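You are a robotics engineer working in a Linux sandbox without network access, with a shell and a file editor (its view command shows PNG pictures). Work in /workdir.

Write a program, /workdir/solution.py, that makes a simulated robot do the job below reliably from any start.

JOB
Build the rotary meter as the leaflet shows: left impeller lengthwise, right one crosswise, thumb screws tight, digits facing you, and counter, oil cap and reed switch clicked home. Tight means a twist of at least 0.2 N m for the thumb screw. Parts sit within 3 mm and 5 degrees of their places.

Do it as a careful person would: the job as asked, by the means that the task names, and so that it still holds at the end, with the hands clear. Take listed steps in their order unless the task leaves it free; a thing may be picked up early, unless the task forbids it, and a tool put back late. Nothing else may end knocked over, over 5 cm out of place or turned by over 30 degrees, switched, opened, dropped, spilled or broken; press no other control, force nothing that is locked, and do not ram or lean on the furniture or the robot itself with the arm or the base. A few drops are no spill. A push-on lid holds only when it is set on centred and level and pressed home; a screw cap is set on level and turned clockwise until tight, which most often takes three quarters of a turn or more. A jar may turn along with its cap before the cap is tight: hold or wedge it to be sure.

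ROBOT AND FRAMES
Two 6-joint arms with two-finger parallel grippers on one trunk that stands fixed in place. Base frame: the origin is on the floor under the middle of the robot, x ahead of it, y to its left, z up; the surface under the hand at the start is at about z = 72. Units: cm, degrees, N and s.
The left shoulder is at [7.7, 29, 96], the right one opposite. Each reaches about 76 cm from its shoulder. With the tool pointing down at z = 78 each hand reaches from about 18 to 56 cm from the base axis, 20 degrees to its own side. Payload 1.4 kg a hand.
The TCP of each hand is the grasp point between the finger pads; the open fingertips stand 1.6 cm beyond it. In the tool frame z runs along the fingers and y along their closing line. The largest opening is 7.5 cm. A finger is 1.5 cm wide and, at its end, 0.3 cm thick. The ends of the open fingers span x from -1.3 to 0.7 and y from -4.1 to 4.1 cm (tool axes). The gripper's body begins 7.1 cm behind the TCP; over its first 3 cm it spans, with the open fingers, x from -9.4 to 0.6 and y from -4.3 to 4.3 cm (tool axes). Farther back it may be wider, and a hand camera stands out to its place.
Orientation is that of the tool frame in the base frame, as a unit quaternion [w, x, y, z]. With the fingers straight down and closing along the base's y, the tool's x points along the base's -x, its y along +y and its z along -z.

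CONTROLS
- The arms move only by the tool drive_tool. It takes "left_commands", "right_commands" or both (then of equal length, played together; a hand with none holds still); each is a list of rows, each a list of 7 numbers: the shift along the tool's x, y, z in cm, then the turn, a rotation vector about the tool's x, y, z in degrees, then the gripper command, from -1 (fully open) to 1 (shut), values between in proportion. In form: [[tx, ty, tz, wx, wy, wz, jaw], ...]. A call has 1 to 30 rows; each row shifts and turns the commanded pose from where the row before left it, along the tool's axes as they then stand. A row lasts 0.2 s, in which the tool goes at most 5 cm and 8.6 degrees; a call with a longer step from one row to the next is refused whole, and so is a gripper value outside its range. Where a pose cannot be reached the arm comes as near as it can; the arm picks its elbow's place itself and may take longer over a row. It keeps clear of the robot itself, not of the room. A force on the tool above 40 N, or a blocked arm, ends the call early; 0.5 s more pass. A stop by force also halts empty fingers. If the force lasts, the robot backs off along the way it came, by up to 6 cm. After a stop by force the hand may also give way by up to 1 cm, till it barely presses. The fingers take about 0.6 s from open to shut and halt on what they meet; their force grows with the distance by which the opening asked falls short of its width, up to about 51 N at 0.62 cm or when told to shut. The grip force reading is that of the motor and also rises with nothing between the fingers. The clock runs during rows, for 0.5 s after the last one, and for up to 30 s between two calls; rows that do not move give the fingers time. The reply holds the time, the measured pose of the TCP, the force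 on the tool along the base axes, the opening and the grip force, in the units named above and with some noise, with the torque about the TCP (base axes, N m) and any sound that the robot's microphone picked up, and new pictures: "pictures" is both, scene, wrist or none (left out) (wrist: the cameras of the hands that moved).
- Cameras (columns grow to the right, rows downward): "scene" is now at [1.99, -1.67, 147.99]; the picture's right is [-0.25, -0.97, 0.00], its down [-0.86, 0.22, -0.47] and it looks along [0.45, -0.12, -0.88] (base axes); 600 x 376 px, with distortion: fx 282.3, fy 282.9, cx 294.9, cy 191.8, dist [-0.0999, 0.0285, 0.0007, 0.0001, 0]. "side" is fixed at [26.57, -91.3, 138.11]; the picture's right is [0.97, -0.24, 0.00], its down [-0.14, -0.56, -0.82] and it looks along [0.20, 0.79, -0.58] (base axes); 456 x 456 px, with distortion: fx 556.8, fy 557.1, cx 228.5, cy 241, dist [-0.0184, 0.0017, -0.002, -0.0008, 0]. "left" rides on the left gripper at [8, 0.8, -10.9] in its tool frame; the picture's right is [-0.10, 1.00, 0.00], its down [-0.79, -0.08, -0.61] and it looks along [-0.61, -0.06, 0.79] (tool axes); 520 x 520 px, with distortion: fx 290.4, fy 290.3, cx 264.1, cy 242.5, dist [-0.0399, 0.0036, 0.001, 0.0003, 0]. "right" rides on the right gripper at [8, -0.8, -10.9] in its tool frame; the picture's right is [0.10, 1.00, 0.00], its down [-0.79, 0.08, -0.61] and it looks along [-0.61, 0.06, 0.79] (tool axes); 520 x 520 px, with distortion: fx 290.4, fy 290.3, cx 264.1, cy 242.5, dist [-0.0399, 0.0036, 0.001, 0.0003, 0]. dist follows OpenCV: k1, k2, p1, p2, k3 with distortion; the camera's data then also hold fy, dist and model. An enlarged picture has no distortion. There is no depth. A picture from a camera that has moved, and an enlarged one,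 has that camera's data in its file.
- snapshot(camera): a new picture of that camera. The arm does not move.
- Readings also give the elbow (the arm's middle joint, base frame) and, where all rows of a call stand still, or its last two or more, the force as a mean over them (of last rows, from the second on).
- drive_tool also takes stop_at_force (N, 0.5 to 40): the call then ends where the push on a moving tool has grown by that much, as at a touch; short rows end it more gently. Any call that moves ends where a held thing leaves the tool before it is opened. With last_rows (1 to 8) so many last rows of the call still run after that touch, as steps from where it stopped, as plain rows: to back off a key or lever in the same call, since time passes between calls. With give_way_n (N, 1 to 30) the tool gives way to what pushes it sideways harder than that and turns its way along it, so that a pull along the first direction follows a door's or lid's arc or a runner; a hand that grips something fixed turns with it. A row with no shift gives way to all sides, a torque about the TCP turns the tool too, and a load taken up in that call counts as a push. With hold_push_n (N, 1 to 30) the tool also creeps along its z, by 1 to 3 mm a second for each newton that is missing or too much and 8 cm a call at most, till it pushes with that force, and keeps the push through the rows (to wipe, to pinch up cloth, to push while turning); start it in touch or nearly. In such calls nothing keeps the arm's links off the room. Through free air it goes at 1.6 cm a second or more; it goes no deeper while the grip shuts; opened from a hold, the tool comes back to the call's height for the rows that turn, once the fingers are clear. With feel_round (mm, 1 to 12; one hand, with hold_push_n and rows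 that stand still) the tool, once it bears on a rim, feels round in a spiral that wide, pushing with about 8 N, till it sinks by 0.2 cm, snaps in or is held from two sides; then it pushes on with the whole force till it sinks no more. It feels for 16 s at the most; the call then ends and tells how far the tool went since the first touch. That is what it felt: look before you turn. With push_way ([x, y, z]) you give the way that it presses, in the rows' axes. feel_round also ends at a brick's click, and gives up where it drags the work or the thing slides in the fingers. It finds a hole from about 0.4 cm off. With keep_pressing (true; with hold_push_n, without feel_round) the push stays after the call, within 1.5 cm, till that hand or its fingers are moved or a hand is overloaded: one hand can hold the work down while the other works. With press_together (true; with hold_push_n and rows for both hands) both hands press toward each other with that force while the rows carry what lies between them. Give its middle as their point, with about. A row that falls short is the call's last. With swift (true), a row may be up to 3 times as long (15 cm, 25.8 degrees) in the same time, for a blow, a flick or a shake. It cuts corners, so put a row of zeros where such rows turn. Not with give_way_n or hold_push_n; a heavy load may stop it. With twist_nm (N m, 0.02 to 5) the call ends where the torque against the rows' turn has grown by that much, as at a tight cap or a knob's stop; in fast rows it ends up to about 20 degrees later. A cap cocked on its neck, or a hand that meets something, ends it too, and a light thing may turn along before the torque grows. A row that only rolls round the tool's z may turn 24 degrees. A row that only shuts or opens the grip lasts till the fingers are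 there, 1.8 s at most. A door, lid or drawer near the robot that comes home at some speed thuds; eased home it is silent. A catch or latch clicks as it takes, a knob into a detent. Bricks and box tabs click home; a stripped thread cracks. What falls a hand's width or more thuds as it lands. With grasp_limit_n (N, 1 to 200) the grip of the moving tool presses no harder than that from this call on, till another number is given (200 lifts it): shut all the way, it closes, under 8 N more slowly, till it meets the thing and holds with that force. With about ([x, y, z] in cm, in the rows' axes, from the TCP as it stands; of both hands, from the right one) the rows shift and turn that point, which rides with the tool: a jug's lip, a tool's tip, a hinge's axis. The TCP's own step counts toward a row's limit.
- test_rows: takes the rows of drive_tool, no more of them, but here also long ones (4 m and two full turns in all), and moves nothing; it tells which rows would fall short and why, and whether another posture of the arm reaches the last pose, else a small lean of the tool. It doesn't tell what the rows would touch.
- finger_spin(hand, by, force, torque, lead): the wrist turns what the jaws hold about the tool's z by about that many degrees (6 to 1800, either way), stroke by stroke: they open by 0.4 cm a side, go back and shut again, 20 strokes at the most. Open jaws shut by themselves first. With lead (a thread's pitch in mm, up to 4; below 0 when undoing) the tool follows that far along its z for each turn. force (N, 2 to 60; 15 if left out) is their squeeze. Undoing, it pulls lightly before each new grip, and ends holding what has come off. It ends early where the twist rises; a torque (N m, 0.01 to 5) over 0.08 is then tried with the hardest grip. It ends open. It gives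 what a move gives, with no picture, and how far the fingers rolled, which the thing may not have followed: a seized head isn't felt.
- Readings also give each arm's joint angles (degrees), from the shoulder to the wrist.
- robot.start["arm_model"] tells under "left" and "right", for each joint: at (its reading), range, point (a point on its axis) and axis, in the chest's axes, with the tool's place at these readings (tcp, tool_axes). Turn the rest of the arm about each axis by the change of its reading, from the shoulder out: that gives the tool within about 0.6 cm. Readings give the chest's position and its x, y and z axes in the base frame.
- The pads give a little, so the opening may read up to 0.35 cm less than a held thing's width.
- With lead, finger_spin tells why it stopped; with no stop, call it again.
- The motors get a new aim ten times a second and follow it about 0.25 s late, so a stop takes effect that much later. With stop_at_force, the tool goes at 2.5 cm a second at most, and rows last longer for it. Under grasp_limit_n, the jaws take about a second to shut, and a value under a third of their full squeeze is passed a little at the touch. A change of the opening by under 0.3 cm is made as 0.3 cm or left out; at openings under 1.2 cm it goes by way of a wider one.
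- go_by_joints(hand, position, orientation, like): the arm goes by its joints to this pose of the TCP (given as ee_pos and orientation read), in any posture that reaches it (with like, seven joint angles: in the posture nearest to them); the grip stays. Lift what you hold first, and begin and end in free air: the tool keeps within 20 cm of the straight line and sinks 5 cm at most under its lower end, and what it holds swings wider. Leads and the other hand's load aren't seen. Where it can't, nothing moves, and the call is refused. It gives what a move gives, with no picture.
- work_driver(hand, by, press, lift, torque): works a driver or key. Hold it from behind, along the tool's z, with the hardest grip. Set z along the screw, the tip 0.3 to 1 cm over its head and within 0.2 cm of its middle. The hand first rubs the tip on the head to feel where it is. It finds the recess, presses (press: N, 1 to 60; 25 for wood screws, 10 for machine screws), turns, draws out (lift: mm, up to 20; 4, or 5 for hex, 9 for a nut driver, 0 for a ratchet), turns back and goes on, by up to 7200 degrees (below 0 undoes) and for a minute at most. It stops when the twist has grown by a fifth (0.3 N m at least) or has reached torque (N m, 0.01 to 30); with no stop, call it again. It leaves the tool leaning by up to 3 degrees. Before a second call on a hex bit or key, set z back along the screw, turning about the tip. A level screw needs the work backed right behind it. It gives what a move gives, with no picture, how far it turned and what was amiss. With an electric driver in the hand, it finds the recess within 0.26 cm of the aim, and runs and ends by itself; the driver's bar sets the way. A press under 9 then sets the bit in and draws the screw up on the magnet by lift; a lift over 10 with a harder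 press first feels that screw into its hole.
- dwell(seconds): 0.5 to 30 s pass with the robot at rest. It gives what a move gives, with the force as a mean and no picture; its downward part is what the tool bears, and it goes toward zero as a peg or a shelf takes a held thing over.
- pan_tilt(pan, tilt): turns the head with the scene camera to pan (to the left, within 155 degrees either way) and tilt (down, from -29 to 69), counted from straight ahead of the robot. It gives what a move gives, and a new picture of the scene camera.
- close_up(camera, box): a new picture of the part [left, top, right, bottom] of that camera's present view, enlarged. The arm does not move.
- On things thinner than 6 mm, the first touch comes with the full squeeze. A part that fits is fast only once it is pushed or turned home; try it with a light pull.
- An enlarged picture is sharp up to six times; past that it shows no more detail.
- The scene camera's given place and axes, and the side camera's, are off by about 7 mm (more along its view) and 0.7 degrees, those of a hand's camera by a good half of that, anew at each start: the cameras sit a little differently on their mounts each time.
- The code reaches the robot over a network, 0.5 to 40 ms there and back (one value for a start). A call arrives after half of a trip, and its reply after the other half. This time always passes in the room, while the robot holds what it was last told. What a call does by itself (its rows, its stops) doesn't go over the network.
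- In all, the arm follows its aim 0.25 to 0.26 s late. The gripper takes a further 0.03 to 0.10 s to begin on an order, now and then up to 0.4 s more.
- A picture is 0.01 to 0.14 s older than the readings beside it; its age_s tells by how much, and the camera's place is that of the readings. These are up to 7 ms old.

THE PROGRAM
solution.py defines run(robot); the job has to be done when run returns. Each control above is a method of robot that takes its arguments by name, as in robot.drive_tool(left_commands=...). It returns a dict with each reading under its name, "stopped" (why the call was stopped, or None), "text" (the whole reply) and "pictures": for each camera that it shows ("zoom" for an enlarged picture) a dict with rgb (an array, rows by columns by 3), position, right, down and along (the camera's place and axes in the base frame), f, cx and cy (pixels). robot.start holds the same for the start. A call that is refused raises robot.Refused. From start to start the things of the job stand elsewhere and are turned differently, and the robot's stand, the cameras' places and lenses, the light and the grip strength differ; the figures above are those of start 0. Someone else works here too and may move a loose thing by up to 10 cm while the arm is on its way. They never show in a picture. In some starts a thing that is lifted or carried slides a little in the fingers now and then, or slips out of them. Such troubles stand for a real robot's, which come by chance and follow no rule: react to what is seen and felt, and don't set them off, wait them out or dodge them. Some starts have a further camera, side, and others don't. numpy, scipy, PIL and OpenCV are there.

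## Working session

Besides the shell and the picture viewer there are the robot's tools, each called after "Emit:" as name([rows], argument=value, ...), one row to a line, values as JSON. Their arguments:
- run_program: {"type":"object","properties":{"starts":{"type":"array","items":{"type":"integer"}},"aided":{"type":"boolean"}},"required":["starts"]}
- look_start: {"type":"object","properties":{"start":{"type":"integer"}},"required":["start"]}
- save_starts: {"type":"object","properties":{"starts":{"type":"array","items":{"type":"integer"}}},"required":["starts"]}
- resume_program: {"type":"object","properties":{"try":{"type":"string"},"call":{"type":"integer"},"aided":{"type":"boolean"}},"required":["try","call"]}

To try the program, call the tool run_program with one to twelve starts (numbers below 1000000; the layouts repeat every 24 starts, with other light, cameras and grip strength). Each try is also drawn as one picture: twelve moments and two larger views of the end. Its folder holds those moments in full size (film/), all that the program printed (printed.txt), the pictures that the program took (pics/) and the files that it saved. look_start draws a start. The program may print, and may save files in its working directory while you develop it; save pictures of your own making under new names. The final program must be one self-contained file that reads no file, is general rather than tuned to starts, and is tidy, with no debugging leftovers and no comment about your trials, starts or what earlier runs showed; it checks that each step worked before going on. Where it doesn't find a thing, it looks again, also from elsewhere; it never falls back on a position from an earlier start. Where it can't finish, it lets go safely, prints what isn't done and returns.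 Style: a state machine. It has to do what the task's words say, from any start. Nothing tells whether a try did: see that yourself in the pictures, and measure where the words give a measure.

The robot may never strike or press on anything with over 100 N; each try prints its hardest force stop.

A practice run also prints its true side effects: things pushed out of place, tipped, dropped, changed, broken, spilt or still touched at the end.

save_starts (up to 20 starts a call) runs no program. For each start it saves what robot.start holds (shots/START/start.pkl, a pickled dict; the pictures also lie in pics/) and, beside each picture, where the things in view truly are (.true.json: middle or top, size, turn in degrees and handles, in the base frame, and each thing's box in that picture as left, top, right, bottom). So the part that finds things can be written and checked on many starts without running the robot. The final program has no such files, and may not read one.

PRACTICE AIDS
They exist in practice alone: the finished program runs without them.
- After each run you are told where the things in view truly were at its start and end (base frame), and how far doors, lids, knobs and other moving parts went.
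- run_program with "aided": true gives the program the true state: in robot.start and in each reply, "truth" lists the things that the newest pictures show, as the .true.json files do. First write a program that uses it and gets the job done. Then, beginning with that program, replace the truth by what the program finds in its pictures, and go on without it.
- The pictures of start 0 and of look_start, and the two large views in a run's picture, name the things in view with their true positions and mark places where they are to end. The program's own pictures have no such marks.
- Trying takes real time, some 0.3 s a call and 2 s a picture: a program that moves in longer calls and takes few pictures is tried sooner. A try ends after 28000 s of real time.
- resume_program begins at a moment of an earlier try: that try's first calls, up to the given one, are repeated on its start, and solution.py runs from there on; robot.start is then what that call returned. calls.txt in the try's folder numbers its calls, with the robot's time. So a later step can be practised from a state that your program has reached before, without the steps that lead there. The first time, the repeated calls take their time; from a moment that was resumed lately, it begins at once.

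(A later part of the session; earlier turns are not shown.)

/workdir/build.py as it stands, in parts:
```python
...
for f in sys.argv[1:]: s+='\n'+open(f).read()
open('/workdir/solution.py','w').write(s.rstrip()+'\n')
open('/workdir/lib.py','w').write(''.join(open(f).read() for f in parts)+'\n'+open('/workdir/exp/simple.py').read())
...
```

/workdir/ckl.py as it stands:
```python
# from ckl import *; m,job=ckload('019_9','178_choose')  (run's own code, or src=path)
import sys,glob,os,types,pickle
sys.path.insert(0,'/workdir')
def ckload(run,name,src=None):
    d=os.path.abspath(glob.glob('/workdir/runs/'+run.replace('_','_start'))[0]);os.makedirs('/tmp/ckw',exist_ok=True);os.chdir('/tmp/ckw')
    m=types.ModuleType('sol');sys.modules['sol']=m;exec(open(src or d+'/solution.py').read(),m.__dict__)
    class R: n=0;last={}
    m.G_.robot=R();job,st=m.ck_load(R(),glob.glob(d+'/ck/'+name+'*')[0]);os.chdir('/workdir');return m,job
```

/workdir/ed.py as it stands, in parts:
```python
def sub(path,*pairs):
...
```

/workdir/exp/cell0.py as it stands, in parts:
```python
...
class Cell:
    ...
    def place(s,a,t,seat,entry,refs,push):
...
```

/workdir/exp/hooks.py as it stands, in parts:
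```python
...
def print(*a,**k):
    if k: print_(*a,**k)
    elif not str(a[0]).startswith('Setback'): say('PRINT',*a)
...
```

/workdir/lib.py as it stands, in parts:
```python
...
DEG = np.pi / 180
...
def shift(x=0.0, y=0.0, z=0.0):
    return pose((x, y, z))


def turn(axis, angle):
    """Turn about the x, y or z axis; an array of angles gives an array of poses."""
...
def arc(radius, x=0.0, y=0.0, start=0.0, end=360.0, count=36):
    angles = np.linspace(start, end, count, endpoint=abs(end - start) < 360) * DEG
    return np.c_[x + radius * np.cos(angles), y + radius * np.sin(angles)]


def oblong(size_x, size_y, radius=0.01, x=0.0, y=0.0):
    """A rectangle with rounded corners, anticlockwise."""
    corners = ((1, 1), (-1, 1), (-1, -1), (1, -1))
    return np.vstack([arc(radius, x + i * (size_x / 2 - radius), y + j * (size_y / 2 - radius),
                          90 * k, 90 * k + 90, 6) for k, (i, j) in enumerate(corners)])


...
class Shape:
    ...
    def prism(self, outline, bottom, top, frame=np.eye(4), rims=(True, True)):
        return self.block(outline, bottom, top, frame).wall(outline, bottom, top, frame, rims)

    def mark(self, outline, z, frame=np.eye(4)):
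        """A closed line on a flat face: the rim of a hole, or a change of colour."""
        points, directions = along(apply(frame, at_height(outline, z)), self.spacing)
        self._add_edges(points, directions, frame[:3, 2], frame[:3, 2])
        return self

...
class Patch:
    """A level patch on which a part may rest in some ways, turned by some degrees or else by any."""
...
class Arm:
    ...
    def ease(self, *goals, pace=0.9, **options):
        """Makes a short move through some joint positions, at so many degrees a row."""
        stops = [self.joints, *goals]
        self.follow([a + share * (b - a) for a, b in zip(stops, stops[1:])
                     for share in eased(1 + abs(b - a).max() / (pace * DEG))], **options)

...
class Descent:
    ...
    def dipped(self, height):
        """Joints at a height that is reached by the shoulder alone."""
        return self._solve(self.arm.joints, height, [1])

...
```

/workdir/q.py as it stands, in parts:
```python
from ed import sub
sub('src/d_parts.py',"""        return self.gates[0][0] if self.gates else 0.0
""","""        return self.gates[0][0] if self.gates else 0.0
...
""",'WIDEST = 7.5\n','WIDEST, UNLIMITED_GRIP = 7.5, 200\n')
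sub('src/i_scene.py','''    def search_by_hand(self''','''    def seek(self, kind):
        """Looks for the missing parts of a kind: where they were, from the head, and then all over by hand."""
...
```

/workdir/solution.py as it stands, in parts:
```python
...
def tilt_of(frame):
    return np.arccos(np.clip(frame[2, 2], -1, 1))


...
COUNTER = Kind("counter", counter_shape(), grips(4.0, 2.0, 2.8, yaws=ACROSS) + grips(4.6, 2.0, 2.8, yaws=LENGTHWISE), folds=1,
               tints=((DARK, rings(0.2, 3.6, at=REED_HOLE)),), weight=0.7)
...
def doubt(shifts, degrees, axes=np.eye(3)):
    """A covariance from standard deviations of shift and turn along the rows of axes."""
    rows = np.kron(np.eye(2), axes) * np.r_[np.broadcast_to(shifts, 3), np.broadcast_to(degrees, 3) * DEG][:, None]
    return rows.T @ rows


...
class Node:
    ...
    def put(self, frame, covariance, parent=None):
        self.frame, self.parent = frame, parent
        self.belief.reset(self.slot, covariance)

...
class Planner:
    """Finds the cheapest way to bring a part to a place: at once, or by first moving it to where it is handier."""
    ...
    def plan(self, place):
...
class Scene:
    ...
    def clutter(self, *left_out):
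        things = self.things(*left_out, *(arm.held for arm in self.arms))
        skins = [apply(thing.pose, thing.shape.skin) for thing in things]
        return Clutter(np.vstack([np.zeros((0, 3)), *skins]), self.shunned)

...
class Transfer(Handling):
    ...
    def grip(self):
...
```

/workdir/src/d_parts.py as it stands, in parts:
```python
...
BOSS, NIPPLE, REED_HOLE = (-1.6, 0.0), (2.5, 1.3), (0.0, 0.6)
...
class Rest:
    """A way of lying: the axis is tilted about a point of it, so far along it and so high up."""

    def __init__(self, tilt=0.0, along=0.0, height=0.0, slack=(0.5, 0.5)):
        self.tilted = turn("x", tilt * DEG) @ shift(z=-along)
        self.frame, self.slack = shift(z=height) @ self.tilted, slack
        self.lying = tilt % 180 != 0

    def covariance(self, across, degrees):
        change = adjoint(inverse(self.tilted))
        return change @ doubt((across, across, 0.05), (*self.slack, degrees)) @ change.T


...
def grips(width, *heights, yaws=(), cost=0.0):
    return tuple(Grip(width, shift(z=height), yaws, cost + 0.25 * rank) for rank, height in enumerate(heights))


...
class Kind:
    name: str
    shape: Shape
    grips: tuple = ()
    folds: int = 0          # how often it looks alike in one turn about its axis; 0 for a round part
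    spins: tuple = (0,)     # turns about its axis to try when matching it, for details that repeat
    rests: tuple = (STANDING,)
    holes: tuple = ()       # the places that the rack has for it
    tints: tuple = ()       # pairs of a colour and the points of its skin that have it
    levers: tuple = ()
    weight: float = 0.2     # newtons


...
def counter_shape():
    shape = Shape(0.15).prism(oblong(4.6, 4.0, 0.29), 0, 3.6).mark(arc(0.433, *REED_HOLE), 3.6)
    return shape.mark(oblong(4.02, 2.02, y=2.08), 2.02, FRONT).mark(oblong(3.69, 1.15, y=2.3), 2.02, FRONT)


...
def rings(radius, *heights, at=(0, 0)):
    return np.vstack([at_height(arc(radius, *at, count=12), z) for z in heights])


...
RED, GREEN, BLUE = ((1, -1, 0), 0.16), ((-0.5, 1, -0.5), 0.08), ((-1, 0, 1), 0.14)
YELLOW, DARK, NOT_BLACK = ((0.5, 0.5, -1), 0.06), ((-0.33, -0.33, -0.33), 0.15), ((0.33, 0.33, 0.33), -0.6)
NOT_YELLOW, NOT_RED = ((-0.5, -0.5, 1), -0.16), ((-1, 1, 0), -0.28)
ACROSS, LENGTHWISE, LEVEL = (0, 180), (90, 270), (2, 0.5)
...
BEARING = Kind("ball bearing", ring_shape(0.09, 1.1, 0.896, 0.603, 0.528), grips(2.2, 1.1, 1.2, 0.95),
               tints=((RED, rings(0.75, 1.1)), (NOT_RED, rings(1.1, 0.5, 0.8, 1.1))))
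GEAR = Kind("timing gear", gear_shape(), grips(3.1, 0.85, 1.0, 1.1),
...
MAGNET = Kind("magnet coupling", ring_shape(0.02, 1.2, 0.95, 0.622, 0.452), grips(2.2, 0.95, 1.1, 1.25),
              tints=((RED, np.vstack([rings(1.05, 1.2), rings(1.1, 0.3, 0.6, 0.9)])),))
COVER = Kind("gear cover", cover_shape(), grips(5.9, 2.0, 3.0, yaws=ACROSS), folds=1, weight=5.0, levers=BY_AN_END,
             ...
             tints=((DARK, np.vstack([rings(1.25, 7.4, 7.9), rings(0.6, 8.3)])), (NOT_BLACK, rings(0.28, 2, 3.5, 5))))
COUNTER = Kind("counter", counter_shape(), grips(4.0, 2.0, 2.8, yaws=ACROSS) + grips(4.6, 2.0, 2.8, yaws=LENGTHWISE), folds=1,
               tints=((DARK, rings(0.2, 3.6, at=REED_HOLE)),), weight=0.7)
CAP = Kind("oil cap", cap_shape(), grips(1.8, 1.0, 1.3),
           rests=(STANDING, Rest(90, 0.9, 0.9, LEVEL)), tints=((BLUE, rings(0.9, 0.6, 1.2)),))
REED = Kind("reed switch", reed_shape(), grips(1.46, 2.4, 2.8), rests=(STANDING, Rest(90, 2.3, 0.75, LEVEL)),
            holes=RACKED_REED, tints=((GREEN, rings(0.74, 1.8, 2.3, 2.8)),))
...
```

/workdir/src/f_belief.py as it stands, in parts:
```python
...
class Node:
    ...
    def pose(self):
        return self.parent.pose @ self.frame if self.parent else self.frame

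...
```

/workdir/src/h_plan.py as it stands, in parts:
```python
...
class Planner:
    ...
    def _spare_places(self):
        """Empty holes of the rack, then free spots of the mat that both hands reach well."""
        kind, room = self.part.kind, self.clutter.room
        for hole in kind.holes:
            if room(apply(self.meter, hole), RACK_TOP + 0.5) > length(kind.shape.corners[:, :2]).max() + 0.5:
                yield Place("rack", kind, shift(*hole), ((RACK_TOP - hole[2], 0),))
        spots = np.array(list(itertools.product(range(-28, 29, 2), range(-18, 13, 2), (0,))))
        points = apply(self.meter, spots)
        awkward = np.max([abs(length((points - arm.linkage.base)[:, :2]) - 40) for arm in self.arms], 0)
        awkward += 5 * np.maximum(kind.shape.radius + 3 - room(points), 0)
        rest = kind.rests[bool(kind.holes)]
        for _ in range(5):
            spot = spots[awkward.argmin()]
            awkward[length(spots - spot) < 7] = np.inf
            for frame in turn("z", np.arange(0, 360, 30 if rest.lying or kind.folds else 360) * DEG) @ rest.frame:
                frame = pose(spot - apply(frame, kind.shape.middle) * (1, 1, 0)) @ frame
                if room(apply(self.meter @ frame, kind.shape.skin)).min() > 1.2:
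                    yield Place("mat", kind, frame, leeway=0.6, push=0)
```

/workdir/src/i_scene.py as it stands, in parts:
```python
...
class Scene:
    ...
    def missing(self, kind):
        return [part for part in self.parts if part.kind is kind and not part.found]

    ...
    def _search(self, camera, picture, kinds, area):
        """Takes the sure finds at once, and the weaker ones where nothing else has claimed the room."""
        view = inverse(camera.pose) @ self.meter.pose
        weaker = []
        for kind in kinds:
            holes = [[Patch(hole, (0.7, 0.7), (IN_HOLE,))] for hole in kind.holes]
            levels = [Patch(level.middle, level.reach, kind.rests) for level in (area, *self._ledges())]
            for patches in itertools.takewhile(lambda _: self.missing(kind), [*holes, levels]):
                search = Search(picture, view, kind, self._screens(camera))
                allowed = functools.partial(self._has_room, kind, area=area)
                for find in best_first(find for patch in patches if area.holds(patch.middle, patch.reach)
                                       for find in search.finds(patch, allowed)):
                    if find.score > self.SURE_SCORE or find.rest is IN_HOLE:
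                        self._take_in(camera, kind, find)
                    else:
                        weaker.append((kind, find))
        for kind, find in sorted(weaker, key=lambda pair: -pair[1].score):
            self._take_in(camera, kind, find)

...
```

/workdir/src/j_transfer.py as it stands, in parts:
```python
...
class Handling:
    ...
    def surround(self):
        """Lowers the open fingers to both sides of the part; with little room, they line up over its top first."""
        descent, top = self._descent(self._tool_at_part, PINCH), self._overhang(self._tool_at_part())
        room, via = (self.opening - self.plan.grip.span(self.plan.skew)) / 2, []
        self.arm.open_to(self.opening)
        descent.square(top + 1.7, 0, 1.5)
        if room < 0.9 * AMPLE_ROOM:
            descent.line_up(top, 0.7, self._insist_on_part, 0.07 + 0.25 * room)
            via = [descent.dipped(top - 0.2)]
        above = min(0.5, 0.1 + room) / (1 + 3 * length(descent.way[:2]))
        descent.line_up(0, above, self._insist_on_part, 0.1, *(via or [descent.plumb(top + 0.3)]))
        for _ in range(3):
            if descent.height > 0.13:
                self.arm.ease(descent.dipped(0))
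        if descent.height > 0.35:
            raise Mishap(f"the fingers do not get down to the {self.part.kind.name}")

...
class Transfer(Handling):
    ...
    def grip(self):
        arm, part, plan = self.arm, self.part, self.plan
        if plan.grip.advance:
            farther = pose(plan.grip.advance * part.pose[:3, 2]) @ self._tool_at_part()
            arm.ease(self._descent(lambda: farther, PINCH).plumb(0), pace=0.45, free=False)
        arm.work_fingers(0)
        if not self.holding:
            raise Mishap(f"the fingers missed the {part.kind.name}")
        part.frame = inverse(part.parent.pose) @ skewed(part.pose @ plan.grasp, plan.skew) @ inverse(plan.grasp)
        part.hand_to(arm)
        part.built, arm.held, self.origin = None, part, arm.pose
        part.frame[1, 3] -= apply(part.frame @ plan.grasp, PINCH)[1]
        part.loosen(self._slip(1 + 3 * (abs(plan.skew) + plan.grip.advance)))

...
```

View /tmp/m.png

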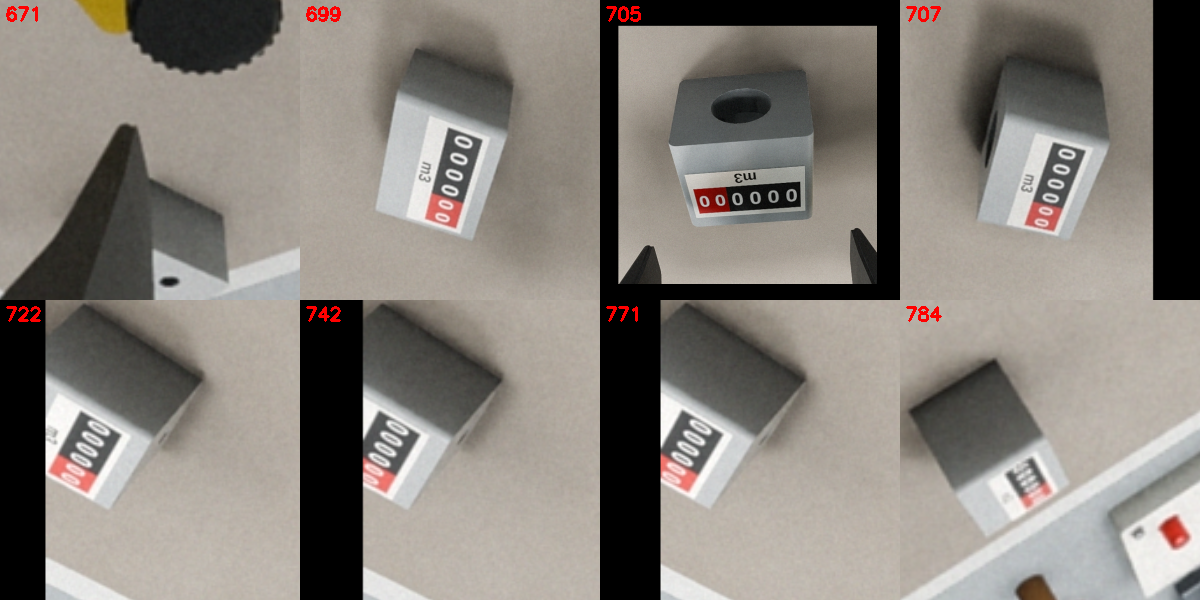

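```bash
cd /workdir && sed -n 1,199p src/e_picture.py; grep -n "class Thing" -A62 src/f_belief.py
```

```text
# ---------------------------------------------------------------------------
# Pictures, and fitting the edges of a shape to them
# ---------------------------------------------------------------------------

def stated_camera(data):
    axes = np.array([data["right"], data["down"], data["along"]]).T
    return pose(data["position"], Rotation.from_matrix(axes).as_matrix())


def stitched(tiles):
    """One large picture out of enlarged parts of the same view."""
    f = tiles[0]["f"]
    boxes = np.array([(np.array([[0, 0], np.subtract(tile["rgb"].shape[1::-1], 1)])
                       - [tile["cx"], tile["cy"]]) * f / tile["f"] for tile in tiles])
    origin = boxes[:, 0].min(0)
    size = (boxes[:, 1].max(0) - origin).astype(int)
    rgb = np.zeros((size[1], size[0], 3), np.uint8)
    for tile, box in zip(tiles, boxes):
        warp = np.c_[np.eye(2) * f / tile["f"], box[0] - origin]
        cv2.warpAffine(np.ascontiguousarray(tile["rgb"]), warp, tuple(size), rgb,
                       borderMode=cv2.BORDER_TRANSPARENT)
    return dict(tiles[0], rgb=rgb, cx=-origin[0], cy=-origin[1])


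class Picture:
    """An enlarged, and so undistorted, picture. Points are given in the camera's frame."""

    DIRECTIONS, FARTHEST_SHIFT = 12, 260
    VIVID = np.eye(3) - (1 - 3 ** -0.5) / 3     # lets a change of colour count more than one of light

    def __init__(self, data):
        self.rgb = np.asarray(data["rgb"])
        self.f = data["f"]
        self.centre = np.array([data["cx"], data["cy"]])
        self.size = np.array(self.rgb.shape[1::-1])
        self.tone = np.log(self.rgb.astype(np.float32) + 30)
        self.brightness = np.percentile(self.tone[::8, ::8], 60)
        self._smooth, self._maps = {}, {}

    def project(self, points):
        return self.centre + self.f * points[..., :2] / np.maximum(points[..., 2:], 0.1)

    def rays(self, pixels):
        return unit(np.concatenate([(pixels - self.centre) / self.f, np.ones_like(pixels[..., :1])], -1))

    def holds(self, pixels, border=2):
        return ((pixels >= border) & (pixels <= self.size - 1 - border)).all(-1)

    def outline(self, frame, points, directions):
        """Pixels of edge points of a shape at a frame, and the edges' normals in the picture."""
        pixels = self.project(apply(frame, points))
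        tangent = unit(self.project(apply(frame, points + 0.01 * directions)) - pixels)
        return pixels, tangent[..., ::-1] * [1, -1]

    def _blurred(self, grain):
        return cv2.GaussianBlur(cv2.transform(self.tone, self.VIVID), (0, 0), 0.7 * grain)

    def smooth(self, grain):
        if grain not in self._smooth:
            self._smooth[grain] = self._blurred(grain)
        return self._smooth[grain]

    def _slope_products(self, grain):
        tone = self._blurred(grain)[::grain, ::grain]
        slopes = [cv2.Sobel(tone, cv2.CV_32F, *order, scale=1 / 8) for order in ((1, 0), (0, 1))]
        return [np.einsum("ijk,ijk->ij", *pair) for pair in itertools.combinations_with_replacement(slopes, 2)]

    def edge_maps(self, grain):
        """For each direction of the normal, how much every grain-th pixel looks like such an edge (0 to 100)."""
        if grain not in self._maps:
            xx, xy, yy = self._slope_products(grain)
            peak = (xx + yy) / 2 + np.hypot((xx - yy) / 2, xy) + 1e-12
            ridge = 100 * np.sqrt(peak) / (np.sqrt(cv2.dilate(peak, np.ones((3, 3), np.uint8))) + 0.025)
            angles = np.linspace(0, np.pi, self.DIRECTIONS, endpoint=False, dtype=np.float32)
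            shares = ((c * c * xx + 2 * c * s * xy + s * s * yy) / peak for c, s in zip(np.cos(angles), np.sin(angles)))
            self._maps[grain] = np.array([(share * share * share * ridge).astype(np.uint8) for share in shares])
        return self._maps[grain]

    def direction_bins(self, normals):
        angles = np.arctan2(normals[..., 1], normals[..., 0])
        return np.round(angles * self.DIRECTIONS / np.pi).astype(int) % self.DIRECTIONS

    def shares(self, normals):
        """Weights for the points of an outline, by which its long straight parts don't outvote the rest."""
        bins = self.direction_bins(normals)
        counts = np.bincount(bins, minlength=self.DIRECTIONS)
        weights = (np.roll(counts, 1) + counts + np.roll(counts, -1))[bins] ** -0.5
        return weights / weights.sum()

    def best_shifts(self, pixels, normals, reach, grain, count):
        """The shifts of an outline, within reach pixels, that put it best onto edges, and their scores."""
        span = int(min(reach, self.FARTHEST_SHIFT) / grain) + 1
        maps = self.edge_maps(grain)
        places = np.round(np.clip(pixels, -self.size / 2, 1.5 * self.size) / grain).astype(int)
        low, high = places.min(0) - span, places.max(0) + span + 1
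        window = np.full((self.DIRECTIONS, *(high - low)[::-1]), 15, np.uint8)
        (left, top), (right, bottom) = np.clip([low, high], 0, maps.shape[:0:-1])
        if left < right and top < bottom:
            window[:, top - low[1]:bottom - low[1], left - low[0]:right - low[0]] = maps[:, top:bottom, left:right]
        total = np.zeros((2 * span + 1, 2 * span + 1), np.float32)
        for (u, v), k, share in zip(places - span - low, self.direction_bins(normals), np.float32(self.shares(normals))):
            total += share * window[k, v:v + 2 * span + 1, u:u + 2 * span + 1]
        rows, columns = np.nonzero((total == cv2.dilate(total, np.ones((5, 5), np.uint8)))
                                   & (total >= 0.7 * total.max()))
        order = np.argsort(-total[rows, columns])[:count]
        return (np.c_[columns, rows][order] - span) * float(grain), total[rows, columns][order]

    def has_colour(self, colour, tones):
        """Whether tones have a colour; darkness counts from the picture's usual brightness."""
        weights, least = colour
        return (tones - self.brightness) @ weights > least

    def tinted_share(self, kind, frame, screens):
        """The least share, over a part's tints, of visible points at which the picture has their colour."""
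        least = 1.0
        for colour, points in kind.tints:
            facing = seen = apply(frame, points[~kind.shape.hides(inverse(frame)[:3, 3], points, -0.04)])
            for shape, place in screens:
                seen = seen[~shape.hides(inverse(place)[:3, 3], apply(inverse(place), seen), 0)]
            pixels = self.project(seen)
            columns, rows = pixels[self.holds(pixels)].round().astype(int).T
            least = min(least, self.has_colour(colour, self.tone[rows, columns]).sum()
                        / max(len(rows), 0.7 * len(facing), 1))
        return least

    def nearest_edges(self, pixels, normals, spread):
        """Along each normal, the way in pixels to the likeliest edge, and how clear it is (0 to 1)."""
        grain = 1 if spread < 4 else 2 if spread < 10 else 4
        steps = np.arange(-int(2.5 * spread / grain) - 3, int(2.5 * spread / grain) + 4) * grain
        tone = 0
        for aside in (-1.5, 0, 1.5):
            base = pixels + aside * grain * normals[:, ::-1] * [1, -1]
            grid = (base[:, None] + steps[:, None] * normals[:, None]).astype(np.float32)
            tone = tone + cv2.remap(self.smooth(grain), grid, None, cv2.INTER_LINEAR,
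                                    borderMode=cv2.BORDER_REPLICATE) / 3
        slope = length(tone[:, 2:] - tone[:, :-2]) / 2
        before, middle, after = slope[:, :-2], slope[:, 1:-1], slope[:, 2:]
        places = steps[2:-2] + grain * np.clip(
            0.5 * (after - before) / np.maximum(2 * middle - before - after, 1e-6), -0.5, 0.5)
        clear = np.where((middle >= before) & (middle > after), middle ** 2 / (middle ** 2 + 0.015 ** 2), 0)
        best = (clear * middle ** 0.3 * np.exp(-0.5 * (places / spread) ** 2)).argmax(1)
        rows = np.arange(len(pixels))
        return places[rows, best], clear[rows, best]

    def sensitivity(self, frame, points, normals):
        """Pixels along each normal per nudge of the shape in its own frame."""
        seen = apply(frame, points)
        pull = np.c_[normals, -(normals * seen[:, :2]).sum(1) / seen[:, 2]] * self.f / seen[:, 2:]
        pull = pull @ frame[:3, :3]
        return np.c_[pull, np.cross(points, pull)]


def screens_before(shape, frame, others):
    """Those (shape, frame) pairs that lie near the line of sight to a shape at a frame."""
    sight = unit(apply(frame, shape.middle))
    return [(other, place) for other, place in others
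            if length(np.cross(apply(place, other.middle), sight)) < shape.radius + other.radius]


class Fit:
    """The pose of a shape in a camera's frame, from an expected pose and its covariance.

    screens lists the (shape, frame) pairs that may hide it. match is the share of its visible
    edges that the picture bears out, and information what the picture tells about the pose.
    """

    FEWEST_POINTS = 14

    def __init__(self, picture, shape, expected, covariance, screens=(), spins=(0,)):
        self.picture, self.shape, self.expected, self.screens = picture, shape, expected, screens
        self.stiffness = np.linalg.inv(covariance + 1e-8 * np.eye(6))
        self.frame, self.match, self.count, self.information = expected, 0.0, 0, np.zeros((6, 6))
        self.merit = -np.inf
        self.scale = picture.f / max(length(apply(expected, shape.corners.mean(0))), 1)
        for spin in spins:
            for frame, spread in self._first_guesses(expected @ turn("z", spin), covariance):
                self._refine(frame, spread)

    @property
    def surprise(self):
        """How many standard deviations the pose lies from the expected one."""
        return self._surprise(self.frame)

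    def _surprise(self, frame):
        step = step_of(inverse(self.expected) @ frame)
        return np.sqrt(step @ self.stiffness @ step)

    def _edges(self, frame):
        points, directions = self.shape.visible_edges(inverse(frame)[:3, 3])
        seen = apply(frame, points)
        shown = self.picture.holds(self.picture.project(seen))
        seen -= 0.2 * unit(seen)
        for shape, place in self.screens:
            local = inverse(place)
            shown[shown] = ~shape.hides(local[:3, 3], apply(local, seen[shown]), 0.04)
        return points[shown], directions[shown]

    def _first_guesses(self, frame, covariance):
        """Poses to refine, found by sliding outlines over the picture, with their doubt in pixels.
84:class Thing(Node):
85-    def __init__(self, belief, kind):
86-        super().__init__(belief, np.eye(4), doubt(1, 1))
87-        self.kind, self.shape = kind, kind.shape
88-        self.found = False
89-        self.match = 0.0            # how well the last picture bore it out
90-        self.built = None           # the place at which it sits
91-        self.doubtful = False       # it lies flat, and has been seen from afar only
92-
93-    @property
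94-    def middle(self):
95-        return apply(self.pose, self.shape.middle)
96-
97-    @property
98-    def corners(self):
99-        return apply(self.pose, self.shape.corners)
100-
101-
102-class Camera(Node):
103-    SHARPEST = 6.0
104-
105-    def __init__(self, robot, name, belief, frame, covariance, parent):
106-        super().__init__(belief, frame, covariance, parent)
107-        data = robot.start["pictures"][name]
108-        self.robot, self.name = robot, name
109-        self.size = np.array(data["rgb"].shape[1::-1], float)
110-        self.lens = np.array([[data["f"], 0, data["cx"]], [0, data.get("fy", data["f"]), data["cy"]], [0, 0, 1]])
111-        self.distortion = np.array(data.get("dist", np.zeros(5)), float)
112-
113-    def pixels(self, points):
114-        """Where points of the base frame lie in the camera's full view."""
115-        seen = apply(inverse(self.pose), points)
116-        seen[:, 2] = np.maximum(seen[:, 2], length(seen[:, :2]) / 1.6)
117-        return cv2.projectPoints(seen, np.zeros(3), np.zeros(3), self.lens, self.distortion)[0][:, 0]
118-
119-    def enlarged(self, middle, zoom):
120-        half = self.size / 2 / np.clip(zoom, 1.02, self.SHARPEST)
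121-        middle = np.clip(middle, half + 0.5, self.size - 1.5 - half)
122-        box = np.r_[middle - half, middle + half].tolist()
123-        return self.robot.close_up(camera=self.name, box=box)["pictures"]["zoom"]
124-
125-    def picture_of(self, points, margin):
126-        """An enlarged picture that just holds some points, with a margin in cm."""
127-        pixels = np.clip(self.pixels(points), 0, self.size)
128-        border = margin * self.lens[0, 0] / length(points.mean(0) - self.pose[:3, 3])
129-        zoom = (self.size / (np.ptp(pixels, axis=0) + 2 * border)).min()
130-        return Picture(self.enlarged((pixels.min(0) + pixels.max(0)) / 2, zoom))
131-
132-    def mosaic_of(self, points, zoom):
133-        """A picture of some points that is put together from enlarged ones."""
134-        pixels = np.clip(self.pixels(points), 0, self.size)
135-        stride = 0.93 * self.size / zoom
136-        counts = np.maximum(np.ceil(np.ptp(pixels, axis=0) / stride), 1)
137-        grid = itertools.product(*(np.arange(count) - (count - 1) / 2 for count in counts))
138-        middle = (pixels.min(0) + pixels.max(0)) / 2
139-        return Picture(stitched([self.enlarged(middle + stride * place, zoom) for place in grid]))
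140-
141-
142-class Head:
143-    def __init__(self, robot, belief):
144-        self.robot, self.belief = robot, belief
145-        self.pose = stated_camera(robot.start["pictures"]["scene"])
146-        self.camera = Camera(robot, "scene", belief, np.eye(4), doubt((0.5, 0.5, 0.9), 0.5), self)
```

```bash
cd /workdir && sed -n 60,140p exp/hooks.py; cat exp/fast.py; cat plan.py | head -50
```

```text
    if G_.robot.n>n: say('\tsquare x%d'%(G_.robot.n-n),d._miss(d.plumb(level))[3:]/DEG)
@wrapm(Handling,'__init__')
def _(old,t,scene,p):
    old(t,scene,p);k=p.arm.linkage
    say('PLAN',p.part.kind.name,'->',p.place.name,p.arm.side,'c%.1f w%.2f'%(p.cost,p.grip.width),'skew%.0f'%(p.skew/DEG) if p.skew else '','pinch',apply(p.grasp,PINCH),'rel%.0f'%(np.arctan2(-p.grasp[2,0],-p.grasp[2,2])/DEG),(k.joints(p.part.pose@p.grasp)/DEG).round(),(k.joints(t.seat@p.grasp)/DEG).round())
@wrapm(Job,'_set_back')
def _(old,j,reason,state,w=1): say('SETBACK',stamp(),reason);return old(j,reason,state,w)
@wrapm(Tightening,'_turn')
def _(old,t,h):
    r=old(t,h);say('\tstroke',stamp(),'%.0f h%.2f'%(t.sweep/DEG,h),r,t.arm.width,t.arm.reading('grasp_force'),t.arm.reading('ft_force'),truth_of(t.part).split('bel')[0]);return r
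def hook_state(name):
    @wrapm(Job,name)
    def _(old,j):
        c=time.process_time();say(name.upper(),stamp());r=old(j);t=j.work
        if name in('lift',): say('\tin hand',step_of(t.part.frame@t.plan.grasp)/U_,'w',t.arm.width,truth_of(t.part))
        if name in('insert','press','check'): say('\t=',t.place.name,gap_between(t.seat,t.part.pose)/U_,truth_of(t.part))
        if name in('calibrate','finish'):
            for a in j.scene.arms: say('ARM',a.side,a.offsets/DEG,a.stand-a.nominal.base,j.scene.meter.pose[:3,3],'%.2f'%(tilt_of(j.scene.meter.pose)/DEG))
        if time.process_time()-c>8: say('\tcpu %.0f'%(time.process_time()-c))
        return r
for st_ in State:
    if st_ is not State.DONE: hook_state(st_.name.lower())
print_=print
def print(*a,**k):
    if k: print_(*a,**k)
    elif not str(a[0]).startswith('Setback'): say('PRINT',*a)
def run(robot):
    robot=begin(robot)
    try: Job(robot).run();say('END',stamp(),'cpu %.0f'%time.process_time())
    except Exception: say(traceback.format_exc())
Job.MOST_SETBACKS=4.5
@wrapm(Job,'__init__')
def _(old,j,robot):
    old(j,robot);keep=int(robot.start['left_ee_pos'][0]*100+.5)%4==0
    j.steps=[p for p in j.steps if not p.thread or (keep and 'right' in p.name)]
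from dev import *
import os
class FA:
    def __init__(s,st,h): s.linkage=s.nominal=Linkage(st,h);s.side=h;s.offsets=np.zeros(6)
    margin=Arm.margin;strength=Arm.strength;_strain=Arm._strain;MOST_STRAIN=Arm.MOST_STRAIN;STIFFNESS=Arm.STIFFNESS
class FT:
    def __init__(s,k,T): s.kind=k;s.shape=k.shape;s.pose=T;s.built=False
def layout(s):
    fn=f'/workdir/lay/lay{s}.pkl'
    if s>11:
        d=glob.glob(f'runs/01[56]_start{s}')[0];return (*pickle.load(open(glob.glob(d+'/lay*.pkl')[0],'rb')),load(d)[0][3])
    if not os.path.exists(fn):
        p=surveyed(s);known=[(BODY,np.eye(4)),(RACK,np.eye(4)),(NEIGHBOURS,np.eye(4))]
        known.append((LEAFLET,Search(p,p.T,FIGURE).finds(Patch((12,20,0),(16,10),(STANDING,),range(-10,11,10)))[0].frame))
        for t in p.truth:
            if t['name'] not in KIND: continue
            k=KIND[t['name']];c=apply(inverse(p.B),t['centre'])
            if t['tilt']<10: f=inverse(p.B)@pose([*t['centre'][:2],t['foot_top_z'][0]])@turn('z',t['yaw']*DEG)
            else: f=Search(p,p.T,k).finds(Patch((*c[:2],0),(1,1),k.rests),lambda f:abs(tilt_of(f.frame)/DEG-t['tilt'])<10)[0].frame
            known.append((k,f))
        pickle.dump((p.B,[(k.name,f) for k,f in known],load(p.dir)[0][3]),open(fn,'wb'));surveyed.cache_clear()
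    return pickle.load(open(fn,'rb'))
def check(s,B,known,st):
    arms=[FA(st,h) for h in('left','right')];T=[FT(KIND[n],B@f) for n,f in known];out=[];t0=time.time()
    for pl in LEAFLET_STEPS:
        if pl.thread:
            t=min([t for t in T if t.kind is SCREW],key=lambda t:length((t.pose-B@pl.frame)[:3,3]))
            p,sw=plan_strokes(arms,Clutter(np.vstack([apply(o.pose,o.shape.skin) for o in T if o is not t])),B,t,pl)
            out.append('T %s%.1f p%d sw%d'%(p.arm.side[0].upper(),p.cost,180-tilt_of(p.part.pose@p.grasp)/DEG,sw/DEG+.5));continue
        for i in range(4):
            P=[Planner(arms,Clutter(np.vstack([apply(o.pose,o.shape.skin) for o in T if o is not t])),B,t).plan(pl) for t in T if t.kind is pl.kind and not t.built]
            if not P: out.append('NONE '+pl.kind.name);break
            p=min(P,key=lambda p:p.cost)
            tool=B@p.place.frame@p.spin@p.grasp
            out.append('%s %s%.1f p%d/%d%s'%(pl.kind.name.split()[-1][:3],p.arm.side[0].upper(),p.cost,180-tilt_of(p.part.pose@p.grasp)/DEG,180-tilt_of(tool)/DEG,'' if p.place is pl else ' ->'+p.place.name if p.sweep is None else ' SHOVE %d'%(gap_between(p.part.pose,B@p.place.frame)[5]/DEG)))
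            p.part.pose=B@p.place.frame
            if p.place is pl: p.part.built=True;break
    print(s,'%.0fs'%(time.time()-t0),'|'.join(out),flush=True)
if __name__=='__main__':
    for s in map(int,sys.argv[1:]): check(s,*layout(s))
```

```bash
cd /workdir && cat > /tmp/e.py <<'E'
from ed import sub
sub('src/d_parts.py',
'''    """A way of lying: the axis is tilted about a point of it, so far along it and so high up."""

    def __init__(self, tilt=0.0, along=0.0, height=0.0, slack=(0.5, 0.5)):
        self.tilted = turn("x", tilt * DEG) @ shift(z=-along)
''','''    """A way of lying: the axis is tilted about a point of it, so far along it and so high up."""

    def __init__(self, tilt=0.0, along=0.0, height=0.0, slack=(0.5, 0.5), roll=0):
        self.tilted = turn("x", tilt * DEG) @ turn("z", roll * DEG) @ shift(z=-along)
''',
'''    holes: tuple = ()       # the places''','''    tumbles: tuple = ()     # how else it may lie after a fall
    holes: tuple = ()       # the places''',
'''    shape = Shape(0.15).prism(oblong(4.6, 4.0, 0.29), 0, 3.6).mark(arc(0.433, *REED_HOLE), 3.6)
''','''    shape = Shape(0.15).prism(oblong(4.6, 4.0, 0.29), 0, 3.6)
    shape.mark(arc(0.433, *REED_HOLE), 3.6).mark(arc(0.93), 0, turn("x", np.pi))
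''',
'''               tints=((RED, rings(0.75, 1.1)), (NOT_RED''','''               tumbles=(Rest(90, 0.55, 1.1, LEVEL),),
               tints=((RED, rings(0.75, 1.1)), (NOT_RED''',
'''              tints=((RED, np.vstack([rings(1.05, 1.2)''','''              tumbles=(Rest(90, 0.6, 1.1, LEVEL),),
              tints=((RED, np.vstack([rings(1.05, 1.2)''',
('COUNTER = Kind(','CAP = Kind('),
'''COUNTER = Kind("counter", counter_shape(), grips(4.0, 2.0, 2.8, yaws=ACROSS) + grips(4.6, 2.0, 2.8, yaws=LENGTHWISE),
               folds=1, weight=0.7, tints=((DARK, np.vstack([rings(0.2, 3.6, at=REED_HOLE), rings(0.4, 0)])),),
               tumbles=(*(Rest(90, 1.8, 2.3 if roll % 180 else 2.0, roll=roll) for roll in (180, 0, 90, 270)),
                        Rest(180, 3.6)))
''')
sub('src/f_belief.py','''        self.doubtful = False ''','''        self.handled = False
        self.doubtful = False ''')
sub('src/j_transfer.py','''        part.built, arm.held, self.origin = None, part, arm.pose
''','''        part.built, part.handled, arm.held, self.origin = None, True, part, arm.pose
''',
'''        for _ in range(3):
            if descent.height > 0.13:
                self.arm.ease(descent.dipped(0))
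''','''        for allowed in (0.13, 0.13, 0.13, 0.3, 0.35):
            if descent.height > allowed:
                self.arm.ease(descent.dipped(0))
''')
sub('src/i_scene.py','''            levels = [Patch(level.middle, level.reach, kind.rests) for''','''            rests = kind.rests + kind.tumbles * any(part.handled for part in self.missing(kind))
            levels = [Patch(level.middle, level.reach, rests) for''')
sub('src/h_plan.py','''        rest = kind.rests[bool(kind.holes)]
''','''        rest = kind.tumbles[0] if kind.tumbles and self.part.pose[2, 2] < -0.9 else kind.rests[bool(kind.holes)]
''')
E
PYTHONPATH=/workdir python3 /tmp/e.py; python3 build.py devlog.py exp/simple.py exp/hooks.py exp/ck.py; cat replay.py | head -40; cat devlog.py
```

```text
# ./py replay.py 017_0 N : replays the run's own solution offline up to call N, writing checkpoints to /workdir/rep/017_0/ck
import sys,glob,os,json,cv2,numpy as np
sys.path.insert(0,'/workdir')
from devlog import load
class Stop(BaseException): pass
class Fake:
    class Refused(Exception): pass
    def __init__(s,d,N,first=0):
        s.L=load(d);s.N=N;s.i=first;s.start=s.L[0][3]
        for k,v in s.start['pictures'].items(): v['rgb']=np.zeros({'scene':(376,600,3),'side':(456,456,3)}.get(k,(520,520,3)),np.uint8)
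        Z=[l[0] for l in s.L if l[1]=='close_up'];F=sorted(glob.glob(d+'/pics/*zoom.png'),key=lambda f:int(f.split('/')[-1].split('_')[0]));s.Z=dict(zip(Z,F))
    def __getattr__(s,name):
        def g(**kw):
            s.i+=1
            if s.i>s.N: raise Stop
            l=s.L[s.i];assert l[1]==name,(s.i,l[1],name)
            r=dict(l[3])
            if name=='close_up': r['pictures']={'zoom':dict(r['pictures']['zoom'],rgb=cv2.imread(s.Z[l[0]])[...,::-1])}
            return r
        return g
if __name__=='__main__':
    d=os.path.abspath(glob.glob('runs/'+sys.argv[1].replace('_','_start'))[0]);o='/workdir/rep/'+sys.argv[1];os.makedirs(o,exist_ok=True);os.chdir(o)
    src=open(d+'/solution.py').read()
    if 'ck_save' not in src: src+='\n'+open('/workdir/exp/ck.py').read()
    import types;m=types.ModuleType('sol');sys.modules['sol']=m;exec(src,m.__dict__)
    try: m.run(Fake(d,int(sys.argv[2])))
    except Stop: print('stopped')
import pickle,time
class Log:
    def __init__(s,robot):
        s._r=robot;s.start=robot.start;s.Refused=robot.Refused;s._f=open('log.pkl','wb');s.n=0;s._dump('start',{},robot.start,0)
    def _dump(s,name,kw,r,dt):
        r=dict(r);r['pictures']={k:{a:b for a,b in v.items() if a!='rgb'} for k,v in (r.get('pictures') or {}).items()}
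        pickle.dump((s.n,name,kw,r,dt),s._f);s._f.flush()
    def __getattr__(s,name):
        f=getattr(s._r,name)
        def g(**kw):
            t=time.time();s.n+=1;r=f(**kw);s._dump(name,kw,r,time.time()-t);s.last=r;return r
        return g
def load(d):
    f=open(d+'/log.pkl','rb');L=[]
    while True:
        try:L.append(pickle.load(f))
        except EOFError:return L
```

```bash
cd /workdir && cat sv.py | head -40; cat > /tmp/t.py <<'E'
from ckl import *
import time,numpy as np
m,job=ckload('030_105','645','/workdir/solution.py');s=job.scene
p=s.missing(m.COUNTER)[0]
rng=np.random.default_rng(int(sys.argv[1]))
def desc(pl): return '%s %s c%.1f w%.1f h%.1f p%d/%d'%(pl.place.name,pl.arm.side,pl.cost,pl.grip.width,pl.grip.frame[2,3],180-m.tilt_of(pl.part.pose@pl.grasp)/m.DEG,180-m.tilt_of(s.meter.pose@pl.place.frame@pl.spin@pl.grasp)/m.DEG)
for i,r in enumerate(m.COUNTER.tumbles):
    p.put(m.shift(rng.uniform(10,25),rng.uniform(-15,5))@m.turn('z',rng.uniform(0,6.3))@r.frame,m.doubt(.1,1),s.meter);p.found=True;out=[];t=time.time()
    for k in range(4):
        pl=m.Planner(s.arms,s.clutter(p),s.meter.pose,p).plan(m.COUNTER_PLACE);out.append(desc(pl))
        if pl.place is m.COUNTER_PLACE: break
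        p.put(pl.place.frame@pl.spin,m.doubt(.1,1),s.meter)
    print(i,'%.0fs'%(time.time()-t),' | '.join(out),flush=True)
E
nproc; for i in 1 2 3; do ./py /tmp/t.py $i > /tmp/o$i.txt 2>&1 & done; wait; cat /tmp/o[123].txt
```

```text
# ./py sv.py RUN_S ... : survey with the current code on logged pictures
from dev import *
import lib
class Fake:
    class Refused(Exception): pass
    def __init__(s,d):
        f=open(d+'/log.pkl','rb');s.L=[]
        try:
            for i in range(30): s.L.append(pickle.load(f))
        except EOFError: pass
        s.start=s.L[0][3];s.c=collections.Counter();s.truth={}
        for k,v in s.start['pictures'].items(): v['rgb']=np.zeros({'scene':(376,600,3),'side':(456,456,3)}.get(k,(520,520,3)),np.uint8)
        s.F=sorted(glob.glob(d+'/pics/*zoom.png'),key=lambda f:int(f.split('/')[-1].split('_')[0]))
        for l in s.L:
            for t in l[3].get('truth',[]):
                if t['name'] in KIND and not any(o['name']==t['name'] and length(np.subtract(o['centre'],t['centre']))<1 for o in s.truth.values()): s.truth[len(s.truth)]=t
    def __getattr__(s,name):
        def g(**kw):
            L=[l for l in s.L if l[1]==name];r=dict(L[s.c[name]][3])
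            if name=='close_up': r['pictures']={'zoom':dict(r['pictures']['zoom'],rgb=cv2.imread(s.F[s.c[name]])[...,::-1])}
            s.c[name]+=1;return r
        return g
def scene_of(run):
    d=glob.glob('/workdir/runs/'+run.replace('_','_start'))[0];r=Fake(d);s=Scene(r);s.park=lambda a:None
    for a in s.arms: a.q=a.aim=a.parking
    s.find_meter();r.B=body_from_truth([t for l in r.L for t in l[3].get('truth',[])])
    i=[l[0] for l in r.L if l[1]=='pan_tilt'][0]+2;n=0
    while i+n<len(r.L) and r.L[i+n][1]=='close_up': n+=1
    s.pic=Picture(stitched([r.close_up()['pictures']['zoom'] for _ in range(n)]));s.head.camera.mosaic_of=lambda *a:s.pic
    s.true=[(t['name'],apply(inverse(r.B),t['centre']),t['tilt'],t['yaw']-yaw_of(r.B)/DEG) for t in r.truth.values()]
    return s
def test(run):
    s=scene_of(run);sc={};old=s._take_in
    def ti(c,k,f):
        old(c,k,f)
        for p in s.parts:
            if p.found: sc.setdefault(p,f.score)
    s._take_in=ti;t0=time.process_time();s.survey();o=[];used=set()
    for p in s.parts:
        if not p.found: continue
2
0 0s counter left cinf w4.0 h2.0 p89/140
1 1s counter left cinf w4.0 h2.0 p89/140
2 1s counter left cinf w4.0 h2.0 p50/140
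3 2s counter left cinf w4.0 h2.0 p130/140
4 2s counter left cinf w4.0 h2.0 p39/140
0 2s mat left c6.1 w4.6 h2.8 p49/40 | counter left c0.5 w4.0 h2.0 p4/4
1 2s counter left cinf w4.0 h2.0 p90/140
2 1s counter left cinf w4.0 h2.0 p49/140
3 1s counter left cinf w4.0 h2.0 p129/140
4 2s mat left c16.8 w4.6 h2.0 p50/39 | mat left c6.2 w4.6 h2.8 p35/54 | counter left c0.5 w4.0 h2.0 p4/4
0 1s mat left c6.1 w4.6 h2.8 p49/40 | counter left c0.5 w4.0 h2.0 p4/4
1 1s counter left cinf w4.0 h2.0 p89/140
2 1s mat left c6.1 w4.0 h2.8 p49/40 | counter left c0.5 w4.0 h2.0 p4/4
3 1s counter left cinf w4.0 h2.0 p130/140
4 1s counter left cinf w4.0 h2.0 p40/140
```

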